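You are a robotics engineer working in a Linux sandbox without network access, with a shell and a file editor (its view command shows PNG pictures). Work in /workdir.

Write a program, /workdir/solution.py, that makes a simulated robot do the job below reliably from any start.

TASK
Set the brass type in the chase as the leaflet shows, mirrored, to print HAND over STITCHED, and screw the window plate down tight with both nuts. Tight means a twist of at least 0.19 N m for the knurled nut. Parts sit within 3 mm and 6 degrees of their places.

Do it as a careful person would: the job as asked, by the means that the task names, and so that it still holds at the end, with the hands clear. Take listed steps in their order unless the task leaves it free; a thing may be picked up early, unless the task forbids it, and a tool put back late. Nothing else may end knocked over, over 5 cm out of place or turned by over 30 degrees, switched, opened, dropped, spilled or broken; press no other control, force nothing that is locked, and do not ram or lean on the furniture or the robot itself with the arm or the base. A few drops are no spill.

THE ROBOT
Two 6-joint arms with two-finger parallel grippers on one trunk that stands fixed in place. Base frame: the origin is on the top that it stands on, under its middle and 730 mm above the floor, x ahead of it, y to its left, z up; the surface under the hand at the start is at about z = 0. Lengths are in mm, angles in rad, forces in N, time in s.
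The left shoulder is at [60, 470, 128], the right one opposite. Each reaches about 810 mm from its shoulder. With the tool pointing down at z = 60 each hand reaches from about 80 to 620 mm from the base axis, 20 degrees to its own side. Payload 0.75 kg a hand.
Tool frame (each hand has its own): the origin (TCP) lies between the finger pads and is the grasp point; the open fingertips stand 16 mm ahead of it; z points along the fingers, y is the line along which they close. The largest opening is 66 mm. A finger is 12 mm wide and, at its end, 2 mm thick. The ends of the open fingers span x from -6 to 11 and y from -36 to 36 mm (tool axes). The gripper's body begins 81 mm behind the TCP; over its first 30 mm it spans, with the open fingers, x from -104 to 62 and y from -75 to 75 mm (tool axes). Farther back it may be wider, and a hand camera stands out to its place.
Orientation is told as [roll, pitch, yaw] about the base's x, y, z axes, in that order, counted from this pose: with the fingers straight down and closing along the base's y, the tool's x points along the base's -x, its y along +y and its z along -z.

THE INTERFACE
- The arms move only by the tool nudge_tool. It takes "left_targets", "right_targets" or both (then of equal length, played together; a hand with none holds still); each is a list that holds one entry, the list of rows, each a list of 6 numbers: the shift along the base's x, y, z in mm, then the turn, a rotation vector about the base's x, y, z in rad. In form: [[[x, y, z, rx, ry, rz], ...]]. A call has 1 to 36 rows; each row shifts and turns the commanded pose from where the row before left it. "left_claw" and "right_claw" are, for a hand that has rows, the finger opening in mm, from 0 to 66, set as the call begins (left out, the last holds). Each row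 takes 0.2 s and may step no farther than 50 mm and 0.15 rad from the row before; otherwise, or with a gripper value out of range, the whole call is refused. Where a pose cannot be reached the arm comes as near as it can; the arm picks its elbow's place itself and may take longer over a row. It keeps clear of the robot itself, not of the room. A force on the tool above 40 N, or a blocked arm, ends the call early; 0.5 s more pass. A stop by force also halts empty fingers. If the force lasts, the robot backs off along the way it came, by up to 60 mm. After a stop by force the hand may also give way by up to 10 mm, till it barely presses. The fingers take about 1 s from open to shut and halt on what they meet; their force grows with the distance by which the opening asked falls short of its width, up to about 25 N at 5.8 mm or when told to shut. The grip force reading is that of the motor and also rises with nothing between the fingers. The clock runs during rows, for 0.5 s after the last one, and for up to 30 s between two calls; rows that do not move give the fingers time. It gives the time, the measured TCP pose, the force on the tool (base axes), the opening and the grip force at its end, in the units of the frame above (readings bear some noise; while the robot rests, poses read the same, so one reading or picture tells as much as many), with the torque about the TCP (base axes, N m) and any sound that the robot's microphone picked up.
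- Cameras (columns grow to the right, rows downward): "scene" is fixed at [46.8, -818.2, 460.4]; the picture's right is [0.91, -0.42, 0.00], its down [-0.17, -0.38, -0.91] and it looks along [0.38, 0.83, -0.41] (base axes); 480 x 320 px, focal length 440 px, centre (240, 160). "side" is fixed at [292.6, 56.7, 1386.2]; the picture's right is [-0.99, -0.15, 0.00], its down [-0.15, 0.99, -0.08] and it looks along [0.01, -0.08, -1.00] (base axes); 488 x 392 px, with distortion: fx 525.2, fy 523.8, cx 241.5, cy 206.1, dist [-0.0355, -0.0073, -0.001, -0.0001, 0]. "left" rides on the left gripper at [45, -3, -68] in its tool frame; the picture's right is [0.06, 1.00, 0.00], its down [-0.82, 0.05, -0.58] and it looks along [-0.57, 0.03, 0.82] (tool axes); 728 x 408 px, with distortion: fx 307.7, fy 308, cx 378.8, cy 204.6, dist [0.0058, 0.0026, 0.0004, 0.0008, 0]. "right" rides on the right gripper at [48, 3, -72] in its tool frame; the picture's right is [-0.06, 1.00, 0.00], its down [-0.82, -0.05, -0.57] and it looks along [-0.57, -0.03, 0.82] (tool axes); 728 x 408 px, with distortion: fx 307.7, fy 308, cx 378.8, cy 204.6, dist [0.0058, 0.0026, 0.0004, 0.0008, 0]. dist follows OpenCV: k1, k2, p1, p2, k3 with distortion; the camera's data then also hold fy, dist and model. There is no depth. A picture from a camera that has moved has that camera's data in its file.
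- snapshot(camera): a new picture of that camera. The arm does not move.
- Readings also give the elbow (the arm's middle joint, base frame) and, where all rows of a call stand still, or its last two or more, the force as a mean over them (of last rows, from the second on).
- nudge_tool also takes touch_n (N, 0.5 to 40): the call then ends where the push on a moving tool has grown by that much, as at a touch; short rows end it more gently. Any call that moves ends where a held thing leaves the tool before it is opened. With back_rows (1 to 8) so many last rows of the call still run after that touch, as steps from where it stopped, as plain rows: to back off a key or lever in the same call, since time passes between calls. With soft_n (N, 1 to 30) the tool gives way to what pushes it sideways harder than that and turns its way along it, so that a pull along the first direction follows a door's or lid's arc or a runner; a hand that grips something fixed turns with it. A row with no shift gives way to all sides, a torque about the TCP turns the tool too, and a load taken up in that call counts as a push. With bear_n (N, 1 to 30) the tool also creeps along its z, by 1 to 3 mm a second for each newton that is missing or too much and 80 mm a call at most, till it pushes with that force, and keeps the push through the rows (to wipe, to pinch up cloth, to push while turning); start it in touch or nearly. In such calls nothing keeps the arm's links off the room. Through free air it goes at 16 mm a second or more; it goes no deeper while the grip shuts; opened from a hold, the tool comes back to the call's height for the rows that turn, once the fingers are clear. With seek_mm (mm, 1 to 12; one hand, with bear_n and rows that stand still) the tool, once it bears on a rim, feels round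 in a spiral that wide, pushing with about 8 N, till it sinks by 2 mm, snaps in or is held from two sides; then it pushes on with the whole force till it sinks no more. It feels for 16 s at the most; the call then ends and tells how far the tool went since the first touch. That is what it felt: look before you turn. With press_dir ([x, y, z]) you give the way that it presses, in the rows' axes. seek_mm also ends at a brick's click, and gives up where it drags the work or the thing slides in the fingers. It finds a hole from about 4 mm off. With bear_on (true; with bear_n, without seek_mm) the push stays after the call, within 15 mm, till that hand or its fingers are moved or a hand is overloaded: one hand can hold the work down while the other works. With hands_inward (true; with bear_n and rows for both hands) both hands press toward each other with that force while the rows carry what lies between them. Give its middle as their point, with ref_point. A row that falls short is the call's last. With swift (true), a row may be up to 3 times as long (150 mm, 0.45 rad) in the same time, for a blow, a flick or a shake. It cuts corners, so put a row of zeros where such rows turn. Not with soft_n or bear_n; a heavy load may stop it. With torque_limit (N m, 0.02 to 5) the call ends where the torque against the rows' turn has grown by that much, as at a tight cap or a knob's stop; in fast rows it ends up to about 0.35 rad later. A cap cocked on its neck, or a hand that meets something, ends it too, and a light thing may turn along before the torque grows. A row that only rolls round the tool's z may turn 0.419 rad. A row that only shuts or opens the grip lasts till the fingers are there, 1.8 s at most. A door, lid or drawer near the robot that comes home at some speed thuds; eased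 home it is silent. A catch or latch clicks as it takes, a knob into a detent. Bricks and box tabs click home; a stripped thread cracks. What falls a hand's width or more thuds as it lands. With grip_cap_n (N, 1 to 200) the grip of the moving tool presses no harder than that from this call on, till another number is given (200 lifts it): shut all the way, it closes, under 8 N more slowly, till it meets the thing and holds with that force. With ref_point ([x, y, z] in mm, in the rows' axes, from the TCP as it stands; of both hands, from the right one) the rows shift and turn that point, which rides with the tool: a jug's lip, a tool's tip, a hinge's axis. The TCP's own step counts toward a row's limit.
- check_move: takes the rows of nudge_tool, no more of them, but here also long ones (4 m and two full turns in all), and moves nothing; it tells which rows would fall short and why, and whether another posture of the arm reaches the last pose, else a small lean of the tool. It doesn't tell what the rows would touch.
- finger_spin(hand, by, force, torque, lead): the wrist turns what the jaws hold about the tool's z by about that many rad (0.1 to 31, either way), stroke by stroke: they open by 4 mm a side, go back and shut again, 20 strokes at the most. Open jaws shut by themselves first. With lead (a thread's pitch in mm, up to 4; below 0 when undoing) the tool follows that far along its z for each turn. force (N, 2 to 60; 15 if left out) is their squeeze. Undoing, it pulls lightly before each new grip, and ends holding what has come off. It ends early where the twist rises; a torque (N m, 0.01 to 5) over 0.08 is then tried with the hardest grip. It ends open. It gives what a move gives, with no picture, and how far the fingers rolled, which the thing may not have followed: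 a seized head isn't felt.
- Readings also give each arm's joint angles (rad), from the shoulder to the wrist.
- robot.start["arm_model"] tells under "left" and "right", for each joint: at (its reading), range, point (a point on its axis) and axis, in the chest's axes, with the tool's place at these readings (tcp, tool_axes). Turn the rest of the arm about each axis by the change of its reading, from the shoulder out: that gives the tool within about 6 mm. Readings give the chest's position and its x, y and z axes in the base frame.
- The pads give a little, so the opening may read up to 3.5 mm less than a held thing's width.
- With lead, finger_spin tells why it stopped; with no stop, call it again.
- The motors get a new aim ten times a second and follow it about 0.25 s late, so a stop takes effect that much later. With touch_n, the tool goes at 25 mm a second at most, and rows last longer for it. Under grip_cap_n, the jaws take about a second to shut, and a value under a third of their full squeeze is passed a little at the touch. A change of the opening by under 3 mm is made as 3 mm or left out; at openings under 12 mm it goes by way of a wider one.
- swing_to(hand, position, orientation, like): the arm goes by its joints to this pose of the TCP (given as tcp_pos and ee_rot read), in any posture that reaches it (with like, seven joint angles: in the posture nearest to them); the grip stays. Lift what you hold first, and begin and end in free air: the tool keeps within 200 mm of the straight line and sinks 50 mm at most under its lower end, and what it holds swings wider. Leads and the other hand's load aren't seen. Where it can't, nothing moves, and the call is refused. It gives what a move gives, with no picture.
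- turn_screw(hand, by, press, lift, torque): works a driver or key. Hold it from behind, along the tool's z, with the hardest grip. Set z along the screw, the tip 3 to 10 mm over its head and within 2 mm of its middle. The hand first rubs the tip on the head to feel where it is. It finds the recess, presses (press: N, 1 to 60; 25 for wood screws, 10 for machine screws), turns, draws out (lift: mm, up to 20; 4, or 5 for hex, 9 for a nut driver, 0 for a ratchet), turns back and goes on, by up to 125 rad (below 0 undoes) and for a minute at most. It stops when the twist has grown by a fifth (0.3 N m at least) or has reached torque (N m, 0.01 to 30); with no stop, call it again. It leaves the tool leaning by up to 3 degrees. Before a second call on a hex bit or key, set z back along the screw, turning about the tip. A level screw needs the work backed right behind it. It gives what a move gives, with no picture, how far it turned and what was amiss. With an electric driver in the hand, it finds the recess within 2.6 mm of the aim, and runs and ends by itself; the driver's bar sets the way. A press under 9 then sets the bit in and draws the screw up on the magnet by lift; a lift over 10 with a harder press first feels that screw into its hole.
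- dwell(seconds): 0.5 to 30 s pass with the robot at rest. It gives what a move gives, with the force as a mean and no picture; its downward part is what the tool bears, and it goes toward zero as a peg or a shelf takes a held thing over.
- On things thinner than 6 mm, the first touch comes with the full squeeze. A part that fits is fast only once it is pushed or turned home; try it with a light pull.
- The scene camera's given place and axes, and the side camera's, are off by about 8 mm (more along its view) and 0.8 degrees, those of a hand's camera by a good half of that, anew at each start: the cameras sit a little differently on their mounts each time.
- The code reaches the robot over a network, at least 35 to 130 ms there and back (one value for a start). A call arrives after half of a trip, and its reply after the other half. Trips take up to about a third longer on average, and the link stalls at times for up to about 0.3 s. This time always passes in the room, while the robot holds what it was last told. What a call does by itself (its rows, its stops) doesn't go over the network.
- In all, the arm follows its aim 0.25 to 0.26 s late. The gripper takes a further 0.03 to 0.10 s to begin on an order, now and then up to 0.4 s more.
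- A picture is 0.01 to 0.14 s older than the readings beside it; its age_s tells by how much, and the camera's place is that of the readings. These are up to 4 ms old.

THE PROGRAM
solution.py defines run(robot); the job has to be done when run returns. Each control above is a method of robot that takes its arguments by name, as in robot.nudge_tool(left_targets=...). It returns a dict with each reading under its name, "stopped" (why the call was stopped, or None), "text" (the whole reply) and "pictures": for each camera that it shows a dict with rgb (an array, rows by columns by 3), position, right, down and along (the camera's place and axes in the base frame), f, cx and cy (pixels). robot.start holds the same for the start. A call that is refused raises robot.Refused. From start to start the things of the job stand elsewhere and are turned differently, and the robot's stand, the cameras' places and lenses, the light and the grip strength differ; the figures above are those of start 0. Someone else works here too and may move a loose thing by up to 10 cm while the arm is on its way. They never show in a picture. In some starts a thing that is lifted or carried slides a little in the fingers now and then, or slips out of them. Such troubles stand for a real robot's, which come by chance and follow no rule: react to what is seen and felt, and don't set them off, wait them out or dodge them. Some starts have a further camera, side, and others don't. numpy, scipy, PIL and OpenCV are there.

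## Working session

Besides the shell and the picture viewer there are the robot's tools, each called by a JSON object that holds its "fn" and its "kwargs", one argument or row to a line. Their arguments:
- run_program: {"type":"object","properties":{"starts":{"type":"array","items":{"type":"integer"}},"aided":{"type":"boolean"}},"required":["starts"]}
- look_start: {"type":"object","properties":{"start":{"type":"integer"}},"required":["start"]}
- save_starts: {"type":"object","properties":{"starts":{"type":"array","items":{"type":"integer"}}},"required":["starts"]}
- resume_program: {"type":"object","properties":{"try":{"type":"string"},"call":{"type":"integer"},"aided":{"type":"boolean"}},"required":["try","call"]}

Start 0 reads:
time: 0.0
left_tcp_pos: [289.6, 18.4, 226.8]
left_ee_rot: [0.014, 0.007, 0.0]
left_wrist_force: [0.4, 0.8, 0.0]
left_moment: [0.02, 0.0, -0.01]
left_opening: 66.1
left_finger_force: 0.1
left_joint angles: [1.1, 0.621, 0.0, 0.648, 0.0, 1.888, 1.1]
left_elbow: [161.1, 271.0, 337.0]
right_tcp_pos: [303.6, -287.9, 324.4]
right_ee_rot: [-0.005, 0.007, 0.002]
right_wrist_force: [0.2, 0.4, -0.6]
right_moment: [-0.02, 0.02, -0.03]
right_opening: 66.1
right_finger_force: 0.1
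right_joint angles: [0.642, -0.131, 0.0, 1.393, 0.0, 1.888, 0.639]
right_elbow: [76.1, -458.0, 432.9]
chest position: [-0.0, -0.0, 127.9]
chest axes: [[1.0, 0.0, 0.0], [0.0, 1.0, 0.0], [0.0, 0.0, 1.0]]
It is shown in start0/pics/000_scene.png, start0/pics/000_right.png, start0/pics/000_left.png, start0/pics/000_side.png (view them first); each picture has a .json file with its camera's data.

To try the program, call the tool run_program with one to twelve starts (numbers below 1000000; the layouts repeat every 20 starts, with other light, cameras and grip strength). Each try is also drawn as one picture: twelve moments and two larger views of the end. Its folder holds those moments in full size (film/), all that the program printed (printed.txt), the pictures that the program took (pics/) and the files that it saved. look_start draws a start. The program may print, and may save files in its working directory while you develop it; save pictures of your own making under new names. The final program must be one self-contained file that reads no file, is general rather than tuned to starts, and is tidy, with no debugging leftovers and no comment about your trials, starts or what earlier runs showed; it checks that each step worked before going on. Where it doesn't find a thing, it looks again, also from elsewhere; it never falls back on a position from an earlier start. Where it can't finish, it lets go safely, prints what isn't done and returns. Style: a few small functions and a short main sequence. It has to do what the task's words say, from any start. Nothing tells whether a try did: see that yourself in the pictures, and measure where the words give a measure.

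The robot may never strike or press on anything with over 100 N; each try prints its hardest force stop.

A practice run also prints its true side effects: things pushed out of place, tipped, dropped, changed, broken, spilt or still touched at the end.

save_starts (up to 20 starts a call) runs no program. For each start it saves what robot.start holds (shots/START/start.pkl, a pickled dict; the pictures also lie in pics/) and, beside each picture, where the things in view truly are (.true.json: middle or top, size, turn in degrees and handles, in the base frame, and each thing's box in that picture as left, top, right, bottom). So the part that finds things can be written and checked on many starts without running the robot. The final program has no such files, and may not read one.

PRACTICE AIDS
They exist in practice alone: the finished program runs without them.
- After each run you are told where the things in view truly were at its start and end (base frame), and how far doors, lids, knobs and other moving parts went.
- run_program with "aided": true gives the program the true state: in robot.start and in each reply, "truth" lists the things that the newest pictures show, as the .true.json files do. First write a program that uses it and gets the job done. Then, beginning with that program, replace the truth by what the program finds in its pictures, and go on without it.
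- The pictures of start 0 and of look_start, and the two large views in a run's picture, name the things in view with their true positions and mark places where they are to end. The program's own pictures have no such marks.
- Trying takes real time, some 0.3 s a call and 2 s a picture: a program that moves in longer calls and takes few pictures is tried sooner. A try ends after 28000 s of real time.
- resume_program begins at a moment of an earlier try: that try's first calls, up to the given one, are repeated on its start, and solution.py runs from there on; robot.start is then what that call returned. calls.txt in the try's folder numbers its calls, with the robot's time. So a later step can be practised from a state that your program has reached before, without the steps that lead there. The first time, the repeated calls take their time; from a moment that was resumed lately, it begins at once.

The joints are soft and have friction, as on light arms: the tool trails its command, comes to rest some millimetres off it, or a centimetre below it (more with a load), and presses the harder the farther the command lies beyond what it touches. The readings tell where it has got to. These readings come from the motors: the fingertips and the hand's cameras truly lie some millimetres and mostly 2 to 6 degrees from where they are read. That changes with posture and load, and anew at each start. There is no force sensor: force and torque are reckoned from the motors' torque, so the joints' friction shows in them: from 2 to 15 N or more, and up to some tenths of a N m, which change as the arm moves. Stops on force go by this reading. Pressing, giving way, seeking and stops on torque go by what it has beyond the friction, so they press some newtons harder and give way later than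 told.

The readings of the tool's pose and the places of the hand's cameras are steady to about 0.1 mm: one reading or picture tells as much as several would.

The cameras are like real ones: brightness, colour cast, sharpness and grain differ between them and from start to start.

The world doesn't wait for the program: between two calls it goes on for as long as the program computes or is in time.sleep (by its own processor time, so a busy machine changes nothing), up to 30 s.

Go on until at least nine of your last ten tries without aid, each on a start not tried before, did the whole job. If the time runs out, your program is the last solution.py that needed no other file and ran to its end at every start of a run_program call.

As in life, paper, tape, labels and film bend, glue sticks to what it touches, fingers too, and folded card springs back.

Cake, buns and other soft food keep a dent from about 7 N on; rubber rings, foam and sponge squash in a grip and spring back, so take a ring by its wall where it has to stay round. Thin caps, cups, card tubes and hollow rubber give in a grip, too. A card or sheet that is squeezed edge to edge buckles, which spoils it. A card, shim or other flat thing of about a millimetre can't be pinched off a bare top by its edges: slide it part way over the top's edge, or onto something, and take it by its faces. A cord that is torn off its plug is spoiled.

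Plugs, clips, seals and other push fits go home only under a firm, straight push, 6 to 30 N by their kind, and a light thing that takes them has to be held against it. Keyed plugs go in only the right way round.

```bash
cd /workdir; ls -laR . | head -60; cat start0/pics/*.json; nproc; free -g; python3 -c "import cv2, scipy, numpy; print(cv2.__version__, scipy.__version__, numpy.__version__)"; pip list 2>/dev/null
```

```text
.:
total 16
drwxr-xr-x  4 agent agent 4096 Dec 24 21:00 .
drwxr-xr-x 22 root  root  4096 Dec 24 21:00 ..
drwxr-xr-x  2 agent agent 4096 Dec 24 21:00 pics
drwxr-xr-x  3 agent agent 4096 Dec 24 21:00 start0

./pics:
total 8
drwxr-xr-x 2 agent agent 4096 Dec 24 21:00 .
drwxr-xr-x 4 agent agent 4096 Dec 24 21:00 ..

./start0:
total 12
drwxr-xr-x 3 agent agent 4096 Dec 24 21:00 .
drwxr-xr-x 4 agent agent 4096 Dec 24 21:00 ..
drwxr-xr-x 2 agent agent 4096 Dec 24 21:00 pics

./start0/pics:
total 1260
drwxr-xr-x 2 agent agent   4096 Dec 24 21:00 .
drwxr-xr-x 3 agent agent   4096 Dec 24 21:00 ..
-rw-r--r-- 1 agent agent    269 Jan  1  1970 000_left.json
-rw-r--r-- 1 agent agent 327052 Jan  1  1970 000_left.png
-rw-r--r-- 1 agent agent    273 Jan  1  1970 000_right.json
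-rw-r--r-- 1 agent agent 384344 Jan  1  1970 000_right.png
-rw-r--r-- 1 agent agent    191 Jan  1  1970 000_scene.json
-rw-r--r-- 1 agent agent 265976 Jan  1  1970 000_scene.png
-rw-r--r-- 1 agent agent    275 Jan  1  1970 000_side.json
-rw-r--r-- 1 agent agent 285608 Jan  1  1970 000_side.png
{"position": [244.8, 15.5, 294.7], "right": [-0.0608, 0.998, 0.0153], "down": [0.8198, 0.0411, 0.571], "along": [0.5693, 0.0473, -0.8208], "f": 307.7, "cx": 378.8, "cy": 204.6, "fy": 308.0, "dist": [0.0058, 0.0026, 0.0004, 0.0008, 0], "model": "radial", "age_s": 0.091}{"position": [256.1, -284.8, 396.5], "right": [0.0567, 0.9984, -0.004], "down": [0.8204, -0.0443, 0.5701], "along": [0.569, -0.0355, -0.8216], "f": 307.7, "cx": 378.8, "cy": 204.6, "fy": 308.0, "dist": [0.0058, 0.0026, 0.0004, 0.0008, 0], "model": "radial", "age_s": 0.082}{"position": [46.8, -818.2, 460.4], "right": [0.9077, -0.4196, 0.0], "down": [-0.174, -0.3763, -0.91], "along": [0.3819, 0.826, -0.4146], "f": 439.6, "cx": 240.0, "cy": 160.0, "age_s": 0.075}{"position": [292.6, 56.7, 1386.2], "right": [-0.9886, -0.1504, 0.0], "down": [-0.1499, 0.9853, -0.082], "along": [0.0123, -0.0811, -0.9966], "f": 525.2, "cx": 241.5, "cy": 206.1, "fy": 523.8, "dist": [-0.0355, -0.0073, -0.001, -0.0001, 0], "model": "radial", "age_s": 0.086}2
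               total        used        free      shared  buff/cache   available
Mem:               3           0           3           0           0           3
Swap:              0           0           0
4.12.0 1.16.1 2.3.5
```

View /workdir/start0/pics/000_scene.png

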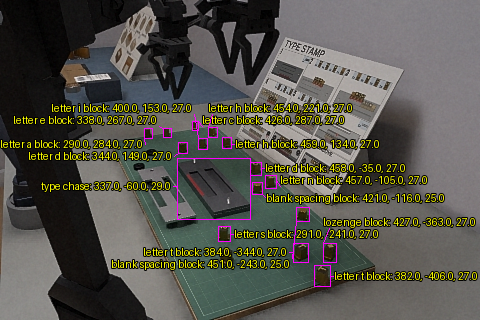

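View /workdir/start0/pics/000_right.png

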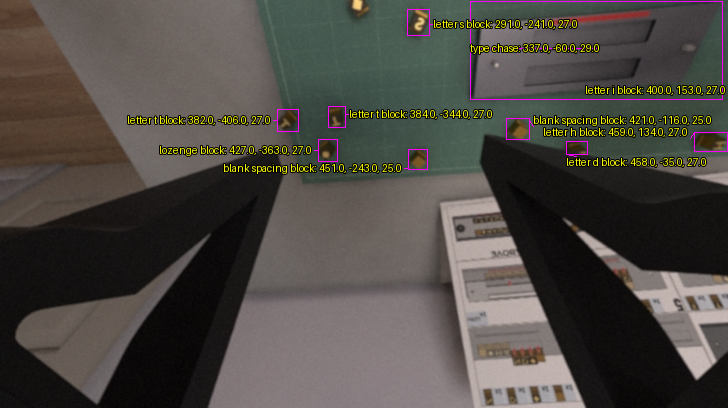

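View /workdir/start0/pics/000_left.png

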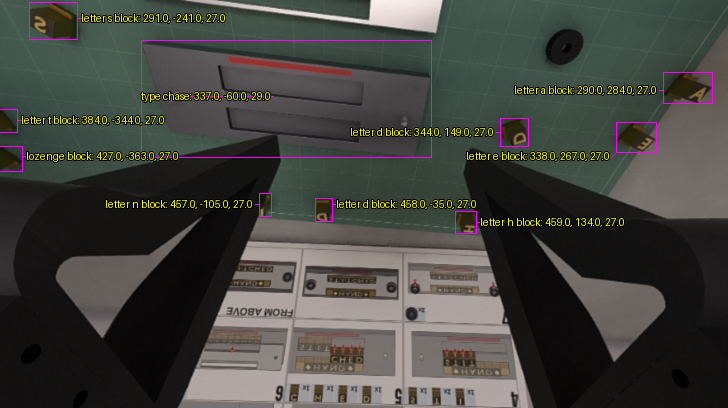

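View /workdir/start0/pics/000_side.png

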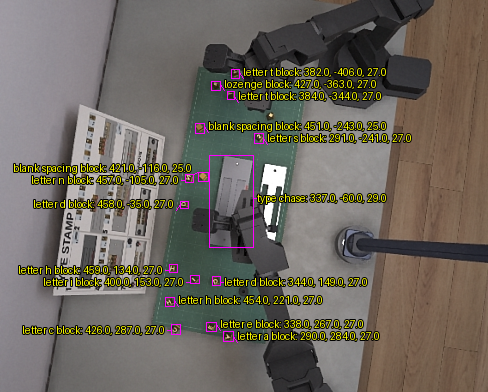

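{"fn": "save_starts", "kwargs": {
  "starts": [0,1,2,3,4,5,6,7,8,9,10,11,12,13,14,15,16,17,18,19]
}}

```text
shots/0: start.pkl, pics/000_scene.true.json, pics/000_right.true.json, pics/000_left.true.json, pics/000_side.true.json
shots/1: start.pkl, pics/000_scene.true.json, pics/000_right.true.json, pics/000_left.true.json, pics/000_side.true.json
shots/2: start.pkl, pics/000_scene.true.json, pics/000_right.true.json, pics/000_left.true.json, pics/000_side.true.json
shots/3: start.pkl, pics/000_scene.true.json, pics/000_right.true.json, pics/000_left.true.json, pics/000_side.true.json
shots/4: start.pkl, pics/000_scene.true.json, pics/000_right.true.json, pics/000_left.true.json, pics/000_side.true.json
shots/5: start.pkl, pics/000_scene.true.json, pics/000_right.true.json, pics/000_left.true.json, pics/000_side.true.json
shots/6: start.pkl, pics/000_scene.true.json, pics/000_right.true.json, pics/000_left.true.json, pics/000_side.true.json
shots/7: start.pkl, pics/000_scene.true.json, pics/000_right.true.json, pics/000_left.true.json, pics/000_side.true.json
shots/8: start.pkl, pics/000_scene.true.json, pics/000_right.true.json, pics/000_left.true.json, pics/000_side.true.json
shots/9: start.pkl, pics/000_scene.true.json, pics/000_right.true.json, pics/000_left.true.json, pics/000_side.true.json
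shots/10: start.pkl, pics/000_scene.true.json, pics/000_right.true.json, pics/000_left.true.json, pics/000_side.true.json
shots/11: start.pkl, pics/000_scene.true.json, pics/000_right.true.json, pics/000_left.true.json, pics/000_side.true.json
shots/12: start.pkl, pics/000_scene.true.json, pics/000_right.true.json, pics/000_left.true.json, pics/000_side.true.json
shots/13: start.pkl, pics/000_scene.true.json, pics/000_right.true.json, pics/000_left.true.json, pics/000_side.true.json
shots/14: start.pkl, pics/000_scene.true.json, pics/000_right.true.json, pics/000_left.true.json, pics/000_side.true.json
shots/15: start.pkl, pics/000_scene.true.json, pics/000_right.true.json, pics/000_left.true.json, pics/000_side.true.json
shots/16: start.pkl, pics/000_scene.true.json, pics/000_right.true.json, pics/000_left.true.json, pics/000_side.true.json
shots/17: start.pkl, pics/000_scene.true.json, pics/000_right.true.json, pics/000_left.true.json, pics/000_side.true.json
shots/18: start.pkl, pics/000_scene.true.json, pics/000_right.true.json, pics/000_left.true.json, pics/000_side.true.json
shots/19: start.pkl, pics/000_scene.true.json, pics/000_right.true.json, pics/000_left.true.json, pics/000_side.true.json
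```

{"fn": "look_start", "kwargs": {
  "start": 1
}}

```text
time: 0.0
left_tcp_pos: [341.7, 94.7, 228.0]
left_ee_rot: [0.012, 0.005, -0.002]
left_wrist_force: [0.5, -1.1, -0.2]
left_moment: [-0.03, 0.02, -0.03]
left_opening: 66.0
left_finger_force: 0.0
left_joint angles: [0.929, 0.417, 0.0, 0.988, -0.002, 1.751, 0.927]
left_elbow: [165.1, 329.0, 378.1]
right_tcp_pos: [311.4, -169.1, 228.9]
right_ee_rot: [-0.007, 0.007, 0.002]
right_wrist_force: [0.0, 0.6, -0.2]
right_moment: [-0.04, 0.02, 0.02]
right_opening: 66.0
right_finger_force: 0.1
right_joint angles: [0.874, 0.117, 0.0, 1.422, 0.0, 1.613, 0.873]
right_elbow: [120.1, -398.0, 419.0]
chest position: [0.0, -0.1, 127.9]
chest axes: [[1.0, 0.0, 0.0], [0.0, 1.0, 0.0], [0.0, 0.0, 1.0]]
pictures: runs/002_start1/pics/000_scene.png, runs/002_start1/pics/000_right.png, runs/002_start1/pics/000_left.png, runs/002_start1/pics/000_side.png
```

```bash
cd /workdir; cat shots/0/pics/000_side.true.json; echo; cat shots/0/pics/000_left.true.json; echo; python3 -c "
import pickle
d=pickle.load(open('shots/0/start.pkl','rb'))
for k,v in d.items():
    if k=='pictures':
        for c,p in v.items(): print(c,{a:(b if a!='rgb' else b.shape) for a,b in p.items()})
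    else: print(k,v)
"; ls shots/0/pics
```

```text
{"time_s": 0.0, "things": [{"name": "type chase", "centre": [337.0, -60.0, 29.0], "size": [235.0, 76.0, 28.0], "yaw": -91.0, "tilt": 0, "foot_top_z": [15.0, 43.0], "box": [209, 155, 253, 247]}, {"name": "letter a block", "centre": [290.0, 284.0, 27.0], "size": [15.0, 20.0, 23.0], "yaw": 79.0, "tilt": 0, "foot_top_z": [15.0, 38.0], "box": [223, 331, 233, 341]}, {"name": "letter c block", "centre": [426.0, 287.0, 27.0], "size": [15.0, 20.0, 23.0], "yaw": 152.0, "tilt": 0, "foot_top_z": [15.0, 38.0], "box": [171, 324, 180, 334]}, {"name": "letter d block", "centre": [344.0, 149.0, 27.0], "size": [15.0, 20.0, 23.0], "yaw": 27.0, "tilt": 0, "foot_top_z": [15.0, 38.0], "box": [212, 276, 220, 285]}, {"name": "letter d block", "centre": [458.0, -35.0, 27.0], "size": [15.0, 20.0, 23.0], "yaw": 97.0, "tilt": 0, "foot_top_z": [15.0, 38.0], "box": [180, 201, 188, 208]}, {"name": "letter e block", "centre": [338.0, 267.0, 27.0], "size": [15.0, 20.0, 23.0], "yaw": 74.0, "tilt": 0, "foot_top_z": [15.0, 38.0], "box": [206, 322, 216, 331]}, {"name": "letter h block", "centre": [454.0, 221.0, 27.0], "size": [15.0, 20.0, 23.0], "yaw": 38.0, "tilt": 0, "foot_top_z": [15.0, 38.0], "box": [165, 297, 174, 306]}, {"name": "letter h block", "centre": [459.0, 134.0, 27.0], "size": [15.0, 20.0, 23.0], "yaw": -179.0, "tilt": 0, "foot_top_z": [15.0, 38.0], "box": [169, 264, 177, 272]}, {"name": "letter i block", "centre": [400.0, 153.0, 27.0], "size": [15.0, 20.0, 23.0], "yaw": 56.0, "tilt": 0, "foot_top_z": [15.0, 38.0], "box": [190, 275, 199, 283]}, {"name": "letter n block", "centre": [457.0, -105.0, 27.0], "size": [15.0, 20.0, 23.0], "yaw": 82.0, "tilt": 0, "foot_top_z": [15.0, 38.0], "box": [185, 174, 193, 182]}, {"name": "letter s block", "centre":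 [291.0, -241.0, 27.0], "size": [15.0, 20.0, 23.0], "yaw": 60.0, "tilt": 0, "foot_top_z": [15.0, 38.0], "box": [254, 133, 263, 143]}, {"name": "letter t block", "centre": [382.0, -406.0, 27.0], "size": [15.0, 20.0, 23.0], "yaw": 31.0, "tilt": 0, "foot_top_z": [15.0, 38.0], "box": [231, 69, 239, 78]}, {"name": "letter t block", "centre": [384.0, -344.0, 27.0], "size": [15.0, 20.0, 23.0], "yaw": -80.0, "tilt": 0, "foot_top_z": [15.0, 38.0], "box": [227, 91, 234, 99]}, {"name": "blank spacing block", "centre": [421.0, -116.0, 25.0], "size": [15.0, 20.0, 19.0], "yaw": -124.0, "tilt": 0, "foot_top_z": [15.0, 34.0], "box": [198, 172, 208, 181]}, {"name": "blank spacing block", "centre": [451.0, -243.0, 25.0], "size": [15.0, 20.0, 19.0], "yaw": -134.0, "tilt": 0, "foot_top_z": [15.0, 34.0], "box": [195, 123, 204, 133]}, {"name": "lozenge block", "centre": [427.0, -363.0, 27.0], "size": [15.0, 20.0, 23.0], "yaw": -58.0, "tilt": 0, "foot_top_z": [15.0, 38.0], "box": [211, 81, 220, 90]}]}
{"time_s": 0.0, "things": [{"name": "type chase", "centre": [337.0, -60.0, 29.0], "size": [235.0, 76.0, 28.0], "yaw": -91.0, "tilt": 0, "foot_top_z": [15.0, 43.0], "box": [141, 40, 431, 157]}, {"name": "letter a block", "centre": [290.0, 284.0, 27.0], "size": [15.0, 20.0, 23.0], "yaw": 79.0, "tilt": 0, "foot_top_z": [15.0, 38.0], "box": [663, 72, 712, 103]}, {"name": "letter c block", "centre": [426.0, 287.0, 27.0], "size": [15.0, 20.0, 23.0], "yaw": 152.0, "tilt": 0, "foot_top_z": [15.0, 38.0]}, {"name": "letter d block", "centre": [344.0, 149.0, 27.0], "size": [15.0, 20.0, 23.0], "yaw": 27.0, "tilt": 0, "foot_top_z": [15.0, 38.0], "box": [500, 118, 528, 146]}, {"name": "letter d block", "centre": [458.0, -35.0, 27.0], "size": [15.0, 20.0, 23.0], "yaw": 97.0, "tilt": 0, "foot_top_z": [15.0, 38.0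], "box": [315, 198, 332, 221]}, {"name": "letter e block", "centre": [338.0, 267.0, 27.0], "size": [15.0, 20.0, 23.0], "yaw": 74.0, "tilt": 0, "foot_top_z": [15.0, 38.0], "box": [616, 122, 656, 152]}, {"name": "letter h block", "centre": [454.0, 221.0, 27.0], "size": [15.0, 20.0, 23.0], "yaw": 38.0, "tilt": 0, "foot_top_z": [15.0, 38.0]}, {"name": "letter h block", "centre": [459.0, 134.0, 27.0], "size": [15.0, 20.0, 23.0], "yaw": -179.0, "tilt": 0, "foot_top_z": [15.0, 38.0], "box": [455, 211, 476, 233]}, {"name": "letter i block", "centre": [400.0, 153.0, 27.0], "size": [15.0, 20.0, 23.0], "yaw": 56.0, "tilt": 0, "foot_top_z": [15.0, 38.0]}, {"name": "letter n block", "centre": [457.0, -105.0, 27.0], "size": [15.0, 20.0, 23.0], "yaw": 82.0, "tilt": 0, "foot_top_z": [15.0, 38.0], "box": [259, 193, 271, 216]}, {"name": "letter s block", "centre": [291.0, -241.0, 27.0], "size": [15.0, 20.0, 23.0], "yaw": 60.0, "tilt": 0, "foot_top_z": [15.0, 38.0], "box": [29, 2, 77, 39]}, {"name": "letter t block", "centre": [382.0, -406.0, 27.0], "size": [15.0, 20.0, 23.0], "yaw": 31.0, "tilt": 0, "foot_top_z": [15.0, 38.0]}, {"name": "letter t block", "centre": [384.0, -344.0, 27.0], "size": [15.0, 20.0, 23.0], "yaw": -80.0, "tilt": 0, "foot_top_z": [15.0, 38.0], "box": [-1, 109, 17, 132]}, {"name": "blank spacing block", "centre": [421.0, -116.0, 25.0], "size": [15.0, 20.0, 19.0], "yaw": -124.0, "tilt": 0, "foot_top_z": [15.0, 34.0]}, {"name": "blank spacing block", "centre": [451.0, -243.0, 25.0], "size": [15.0, 20.0, 19.0], "yaw": -134.0, "tilt": 0, "foot_top_z": [15.0, 34.0]}, {"name": "lozenge block", "centre": [427.0, -363.0, 27.0], "size": [15.0, 20.0, 23.0], "yaw": -58.0, "tilt": 0, "foot_top_z": [15.0, 38.0], "box": [-1, 146, 22, 171]}]}
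stopped None
text time: 0.0
left_tcp_pos: [289.6, 18.4, 226.8]
left_ee_rot: [0.014, 0.007, 0.0]
left_wrist_force: [0.4, 0.8, 0.0]
left_moment: [0.02, 0.0, -0.01]
left_opening: 66.1
left_finger_force: 0.1
left_joint angles: [1.1, 0.621, 0.0, 0.648, 0.0, 1.888, 1.1]
left_elbow: [161.1, 271.0, 337.0]
right_tcp_pos: [303.6, -287.9, 324.4]
right_ee_rot: [-0.005, 0.007, 0.002]
right_wrist_force: [0.2, 0.4, -0.6]
right_moment: [-0.02, 0.02, -0.03]
right_opening: 66.1
right_finger_force: 0.1
right_joint angles: [0.642, -0.131, 0.0, 1.393, 0.0, 1.888, 0.639]
right_elbow: [76.1, -458.0, 432.9]
chest position: [-0.0, -0.0, 127.9]
chest axes: [[1.0, 0.0, 0.0], [0.0, 1.0, 0.0], [0.0, 0.0, 1.0]]
time 0.0
left_tcp_pos [289.6, 18.4, 226.8]
left_ee_rot [0.014, 0.007, 0.0]
left_wrist_force [0.4, 0.8, 0.0]
left_moment [0.02, 0.0, -0.01]
left_opening 66.1
left_finger_force 0.1
left_joint angles [1.1, 0.621, 0.0, 0.648, 0.0, 1.888, 1.1]
left_elbow [161.1, 271.0, 337.0]
right_tcp_pos [303.6, -287.9, 324.4]
right_ee_rot [-0.005, 0.007, 0.002]
right_wrist_force [0.2, 0.4, -0.6]
right_moment [-0.02, 0.02, -0.03]
right_opening 66.1
right_finger_force 0.1
right_joint angles [0.642, -0.131, 0.0, 1.393, 0.0, 1.888, 0.639]
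right_elbow [76.1, -458.0, 432.9]
chest position [-0.0, -0.0, 127.9]
chest axes [[1.0, 0.0, 0.0], [0.0, 1.0, 0.0], [0.0, 0.0, 1.0]]
scene {'position': array([  46.8, -818.2,  460.4]), 'right': array([ 0.9077, -0.4196,  0.    ]), 'down': array([-0.174 , -0.3763, -0.91  ]), 'along': array([ 0.3819,  0.826 , -0.4146]), 'f': 439.6, 'cx': 240.0, 'cy': 160.0, 'age_s': 0.075, 'rgb': (320, 480, 3)}
right {'position': array([ 256.1, -284.8,  396.5]), 'right': array([ 0.0567,  0.9984, -0.004 ]), 'down': array([ 0.8204, -0.0443,  0.5701]), 'along': array([ 0.569 , -0.0355, -0.8216]), 'f': 307.7, 'cx': 378.8, 'cy': 204.6, 'fy': 308.0, 'dist': array([0.0058, 0.0026, 0.0004, 0.0008, 0.    ]), 'model': 'radial', 'age_s': 0.082, 'rgb': (408, 728, 3)}
left {'position': array([244.8,  15.5, 294.7]), 'right': array([-0.0608,  0.998 ,  0.0153]), 'down': array([0.8198, 0.0411, 0.571 ]), 'along': array([ 0.5693,  0.0473, -0.8208]), 'f': 307.7, 'cx': 378.8, 'cy': 204.6, 'fy': 308.0, 'dist': array([0.0058, 0.0026, 0.0004, 0.0008, 0.    ]), 'model': 'radial', 'age_s': 0.091, 'rgb': (408, 728, 3)}
side {'position': array([ 292.6,   56.7, 1386.2]), 'right': array([-0.9886, -0.1504,  0.    ]), 'down': array([-0.1499,  0.9853, -0.082 ]), 'along': array([ 0.0123, -0.0811, -0.9966]), 'f': 525.2, 'cx': 241.5, 'cy': 206.1, 'fy': 523.8, 'dist': array([-0.0355, -0.0073, -0.001 , -0.0001,  0.    ]), 'model': 'radial', 'age_s': 0.086, 'rgb': (392, 488, 3)}
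arm_model {'left': {'at': [1.10008, 0.62134, 0.0, 0.64804, 0.00052, 1.88775, 1.09938], 'range': [[-3.05433, 3.05433], [-1.81514, 1.22173], [0.0, 0.0], [0.03491, 3.10669], [-3.05433, 3.05433], [-1.8326, 2.19911], [-3.05433, 3.05433]], 'point': [[60.0, 470.0, -48.0], [60.0, 470.0, 0.0], [60.0, 470.0, 0.0], [161.2, 271.2, 209.3], [247.8, 101.0, 268.7], [291.1, 15.9, 298.4], [290.3, 17.3, 193.7]], 'axis': [[0.0, 0.0, -1.0], [0.8912, 0.4536, 0.0], [0.0, 0.0, 0.0], [0.8912, 0.4536, 0.0], [-0.4331, 0.851, -0.2969], [0.8913, 0.4534, -0.0005], [0.0075, -0.0136, 0.9999]], 'slides': [False, False, False, False, False, False, False], 'tcp': [289.7, 18.6, 98.7], 'tool_axes': [[-1.0, -0.0001, 0.0067], [0.0, 0.9999, 0.0136], [-0.0067, 0.0136, -0.9999]]}, 'right': {'at': [0.64176, -0.13055, 0.0, 1.39312, 0.00052, 1.8888, 0.63897], 'range': [[-3.05433, 3.05433], [-1.81514, 1.22173], [0.0, 0.0], [0.03491, 3.10669], [-3.05433, 3.05433], [-1.8326, 2.19911], [-3.05433, 3.05433]], 'point': [[60.0, -470.0, -48.0], [60.0, -470.0, 0.0], [60.0, -470.0, 0.0], [76.0, -458.0, 305.2], [228.7, -343.9, 365.9], [305.0, -286.9, 396.2], [304.2, -287.5, 291.5]], 'axis': [[0.0, 0.0, 1.0], [-0.5986, 0.801, 0.0], [0.0, 0.0, 0.0], [-0.5986, 0.801, 0.0], [0.7633, 0.5704, 0.3033], [-0.5987, 0.8009, 0.0005], [-0.0081, -0.0054, -1.0]], 'slides': [False, False, False, False, False, False, False], 'tcp': [303.5, -288.0, 196.5], 'tool_axes': [[-1.0, -0.0022, 0.0073], [-0.0022, 1.0, -0.0054], [-0.0073, -0.0054, -1.0]]}}
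000_left.json
000_left.png
000_left.true.json
000_right.json
000_right.png
000_right.true.json
000_scene.json
000_scene.png
000_scene.true.json
000_side.json
000_side.png
000_side.true.json
```

View /workdir/runs/002_start1/pics/000_side.png

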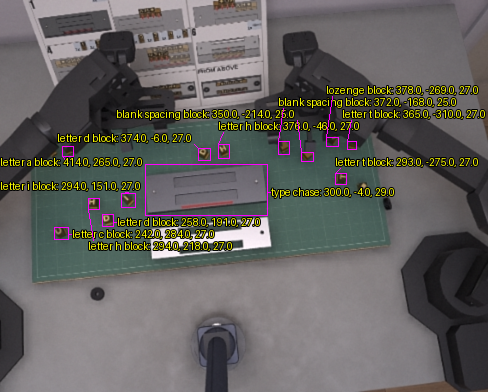

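View /workdir/runs/002_start1/pics/000_scene.png

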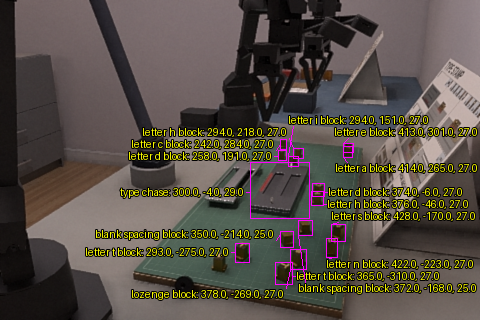

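```bash
cd /workdir; mkdir -p view; cat > mont.py <<'E'
import pickle, numpy as np, cv2, sys
for cam in ['scene','side','left','right']:
    ims=[]
    for s in range(20):
        d=pickle.load(open(f'shots/{s}/start.pkl','rb'))
        p=d['pictures'].get(cam)
        if p is None: im=np.zeros((320,480,3),np.uint8)
        else:
            im=p['rgb'][:,:,::-1].copy()
            if cam in('scene','side'): print(cam,s,p['position'],p['along'],p['f'],im.shape)
            im=cv2.resize(im,(480,int(480*im.shape[0]/im.shape[1])))
        c=np.zeros((390 if cam=='side' else 320 if cam=='scene' else 270,480,3),np.uint8); h=min(c.shape[0],im.shape[0]); c[:h]=im[:h]
        cv2.putText(c,str(s),(5,20),0,0.7,(0,255,255),2)
        ims.append(c)
    cv2.imwrite(f'view/m_{cam}.png',np.vstack([np.hstack(ims[i*4:i*4+4]) for i in range(5)]))
for s in range(20):
    d=pickle.load(open(f'shots/{s}/start.pkl','rb'))
    print(s,d['left_tcp_pos'],d['right_tcp_pos'],d['pictures']['left']['f'],d['pictures']['left']['rgb'].shape,d['pictures']['left']['cx'],d['pictures']['left']['cy'],d['arm_model']['left']['point'][1],d['chest position'])
E
python3 mont.py
```

```text
scene 0 [  46.8 -818.2  460.4] [ 0.3819  0.826  -0.4146] 439.6 (320, 480, 3)
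scene 1 [ 465.4 -823.3  383.8] [-0.2747  0.9001 -0.3382] 439.6 (320, 480, 3)
scene 2 [-328.4 -543.8  530.2] [ 0.5826  0.6468 -0.4922] 382.4 (320, 480, 3)
scene 3 [  55.4 -778.3  436.8] [ 0.3668  0.8484 -0.3816] 439.6 (320, 480, 3)
scene 4 [  73.8 -775.4  372.5] [ 0.2144  0.9343 -0.285 ] 434.2 (320, 480, 3)
scene 5 [-321.7 -571.3  513.2] [ 0.571   0.6771 -0.4642] 393.8 (320, 480, 3)
scene 6 [ 460.4 -769.   379.8] [-0.3269  0.8772 -0.3517] 410.6 (320, 480, 3)
scene 7 [ 440.7 -785.1  388. ] [-0.2364  0.9095 -0.3418] 376.2 (320, 480, 3)
scene 8 [ 422.  -807.1  394.1] [-0.2246  0.9257 -0.3044] 439.6 (320, 480, 3)
scene 9 [-297.9  633.6  505. ] [ 0.6572 -0.642  -0.3948] 439.6 (320, 480, 3)
scene 10 [ 142.2 -782.3  368.8] [ 0.1684  0.9334 -0.3169] 381.0 (320, 480, 3)
scene 11 [  37.3 -853.4  368.3] [ 0.2573  0.9171 -0.3045] 397.2 (320, 480, 3)
scene 12 [ 399.7 -794.1  370.3] [-0.2525  0.9139 -0.3177] 380.6 (320, 480, 3)
scene 13 [ 355.8 -772.5  488.4] [-0.1836  0.8686 -0.4602] 365.3 (320, 480, 3)
scene 14 [  44.8 -760.5  405.3] [ 0.3175  0.8578 -0.4042] 423.0 (320, 480, 3)
scene 15 [ 37.9 802.5 456.3] [ 0.3037 -0.8453 -0.4395] 399.6 (320, 480, 3)
scene 16 [  61.9 -745.2  350.1] [ 0.3747  0.8845 -0.2779] 439.6 (320, 480, 3)
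scene 17 [282.3 902.2 498.3] [-0.0678 -0.8672 -0.4934] 384.0 (320, 480, 3)
scene 18 [397.8 821.3 450.7] [-0.2007 -0.8852 -0.4196] 371.0 (320, 480, 3)
scene 19 [348.7 821.5 530.3] [-0.0098 -0.8602 -0.5099] 378.6 (320, 480, 3)
side 0 [ 292.6   56.7 1386.2] [ 0.0123 -0.0811 -0.9966] 525.2 (392, 488, 3)
side 1 [  18.   -38.7 1004.4] [ 0.2412 -0.0259 -0.9701] 513.9 (392, 488, 3)
side 2 [  50.5   32.9 1039.7] [ 0.1452  0.0134 -0.9893] 525.2 (392, 488, 3)
side 3 [-52.3  -6.6 972. ] [ 0.3773 -0.0482 -0.9248] 520.1 (392, 488, 3)
side 4 [  44.1  -16.6 1041.5] [ 0.1925  0.0093 -0.9813] 493.5 (392, 488, 3)
side 5 [ -74.8 -164.5  990.3] [ 0.2216  0.208  -0.9527] 450.3 (392, 488, 3)
side 6 [ -96.5   62.4 1000.2] [ 0.3226 -0.1095 -0.9402] 518.0 (392, 488, 3)
side 7 [-212.  -435.1  820.4] [ 0.4782  0.4686 -0.7428] 490.6 (392, 488, 3)
side 8 [-185.1   -5.7 1351.4] [ 0.33    0.0014 -0.944 ] 525.2 (392, 488, 3)
side 9 [-106.4   17.8  979.6] [ 0.363  -0.0101 -0.9318] 525.2 (392, 488, 3)
side 10 [ 14.6  56.9 998.8] [ 0.2437 -0.0543 -0.9683] 525.2 (392, 488, 3)
side 11 [ -78.1 -136.2 1011.8] [ 0.3605  0.0805 -0.9293] 502.5 (392, 488, 3)
side 12 [-282.4 -515.   634.5] [ 0.5937  0.5592 -0.5786] 505.0 (392, 488, 3)
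side 13 [-248.  -596.9  604. ] [ 0.5322  0.6646 -0.5244] 525.2 (392, 488, 3)
side 14 [ 600.   154.7 1002.6] [-0.301  -0.1636 -0.9395] 484.1 (392, 488, 3)
side 15 [ 390.5  -71.7 1385.4] [-0.0633  0.0432 -0.9971] 525.2 (392, 488, 3)
side 16 [ 18.5 176.9 975.9] [ 0.2922 -0.2003 -0.9351] 445.1 (392, 488, 3)
side 17 [ -34.5  -33.9 1025.7] [ 0.2952  0.0648 -0.9532] 525.2 (392, 488, 3)
side 18 [-192.4  195.6 1300.2] [ 0.3097 -0.1743 -0.9347] 525.2 (392, 488, 3)
side 19 [  17.3 -120.2 1033.4] [ 0.3139  0.0606 -0.9475] 482.8 (392, 488, 3)
0 [289.6, 18.4, 226.8] [303.6, -287.9, 324.4] 307.7 (408, 728, 3) 378.8 204.6 [60.0, 470.0, 0.0] [-0.0, -0.0, 127.9]
1 [341.7, 94.7, 228.0] [311.4, -169.1, 228.9] 307.7 (408, 728, 3) 378.8 204.6 [60.0, 470.0, 0.0] [0.0, -0.1, 127.9]
2 [334.6, 117.0, 269.4] [330.3, -127.3, 228.2] 307.7 (408, 728, 3) 378.8 204.6 [60.0, 470.0, 0.0] [-0.0, -0.0, 128.0]
3 [344.6, 84.3, 227.7] [288.6, -205.2, 302.5] 307.7 (408, 728, 3) 378.8 204.6 [60.0, 470.0, 0.0] [-0.1, 0.0, 128.0]
4 [345.7, 78.7, 227.4] [309.8, -172.3, 276.5] 307.7 (408, 728, 3) 378.8 204.6 [60.0, 470.0, 0.0] [0.1, 0.1, 128.0]
5 [330.9, 127.5, 271.5] [336.2, -111.4, 260.8] 307.7 (408, 728, 3) 378.8 204.6 [60.0, 470.0, 0.0] [-0.0, -0.2, 128.0]
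6 [345.1, 81.1, 227.4] [309.2, -172.8, 271.1] 307.7 (408, 728, 3) 378.8 204.6 [60.0, 470.0, 0.0] [0.0, 0.0, 128.0]
7 [308.2, 175.4, 291.3] [341.0, -95.0, 227.2] 307.7 (408, 728, 3) 378.8 204.6 [60.0, 470.0, 0.0] [-0.3, -0.0, 127.9]
8 [344.5, 83.8, 227.8] [438.9, -354.7, 227.9] 307.7 (408, 728, 3) 378.8 204.6 [60.0, 470.0, 0.0] [-0.0, 0.0, 128.0]
9 [347.6, 68.9, 227.4] [366.5, -201.6, 228.8] 307.7 (408, 728, 3) 378.8 204.6 [60.0, 470.0, 0.0] [0.2, 0.0, 128.1]
10 [289.7, 17.9, 226.7] [387.1, -280.5, 228.9] 307.7 (408, 728, 3) 378.8 204.6 [60.0, 470.0, 0.0] [-0.0, 0.1, 128.0]
11 [289.4, 19.9, 227.0] [398.6, -331.4, 265.5] 307.7 (408, 728, 3) 378.8 204.6 [60.0, 470.0, 0.0] [-0.1, -0.2, 128.0]
12 [321.1, 149.8, 264.0] [334.8, -114.3, 228.9] 307.7 (408, 728, 3) 378.8 204.6 [60.0, 470.0, 0.0] [0.2, -0.0, 128.0]
13 [333.0, 121.4, 261.8] [319.0, -154.9, 280.2] 307.7 (408, 728, 3) 378.8 204.6 [60.0, 470.0, 0.0] [-0.1, -0.1, 127.8]
14 [325.3, 140.9, 281.2] [308.9, -171.8, 284.7] 307.7 (408, 728, 3) 378.8 204.6 [60.0, 470.0, 0.0] [-0.2, -0.0, 128.0]
15 [283.9, 60.7, 275.6] [318.4, -155.4, 260.7] 307.7 (408, 728, 3) 378.8 204.6 [60.0, 470.0, 0.0] [-0.0, -0.0, 128.0]
16 [328.3, 133.3, 229.0] [316.0, -160.4, 267.9] 307.7 (408, 728, 3) 378.8 204.6 [60.0, 470.0, 0.0] [-0.0, 0.1, 128.0]
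17 [344.7, 80.2, 227.9] [301.8, -185.5, 255.5] 307.7 (408, 728, 3) 378.8 204.6 [60.0, 470.0, 0.0] [0.1, -0.1, 127.9]
18 [330.2, 128.0, 228.4] [328.5, -132.2, 227.9] 307.7 (408, 728, 3) 378.8 204.6 [60.0, 470.0, 0.0] [-0.0, -0.1, 127.9]
19 [283.8, 61.1, 269.5] [358.8, -214.9, 229.2] 307.7 (408, 728, 3) 378.8 204.6 [60.0, 470.0, 0.0] [-0.0, -0.2, 128.1]
```

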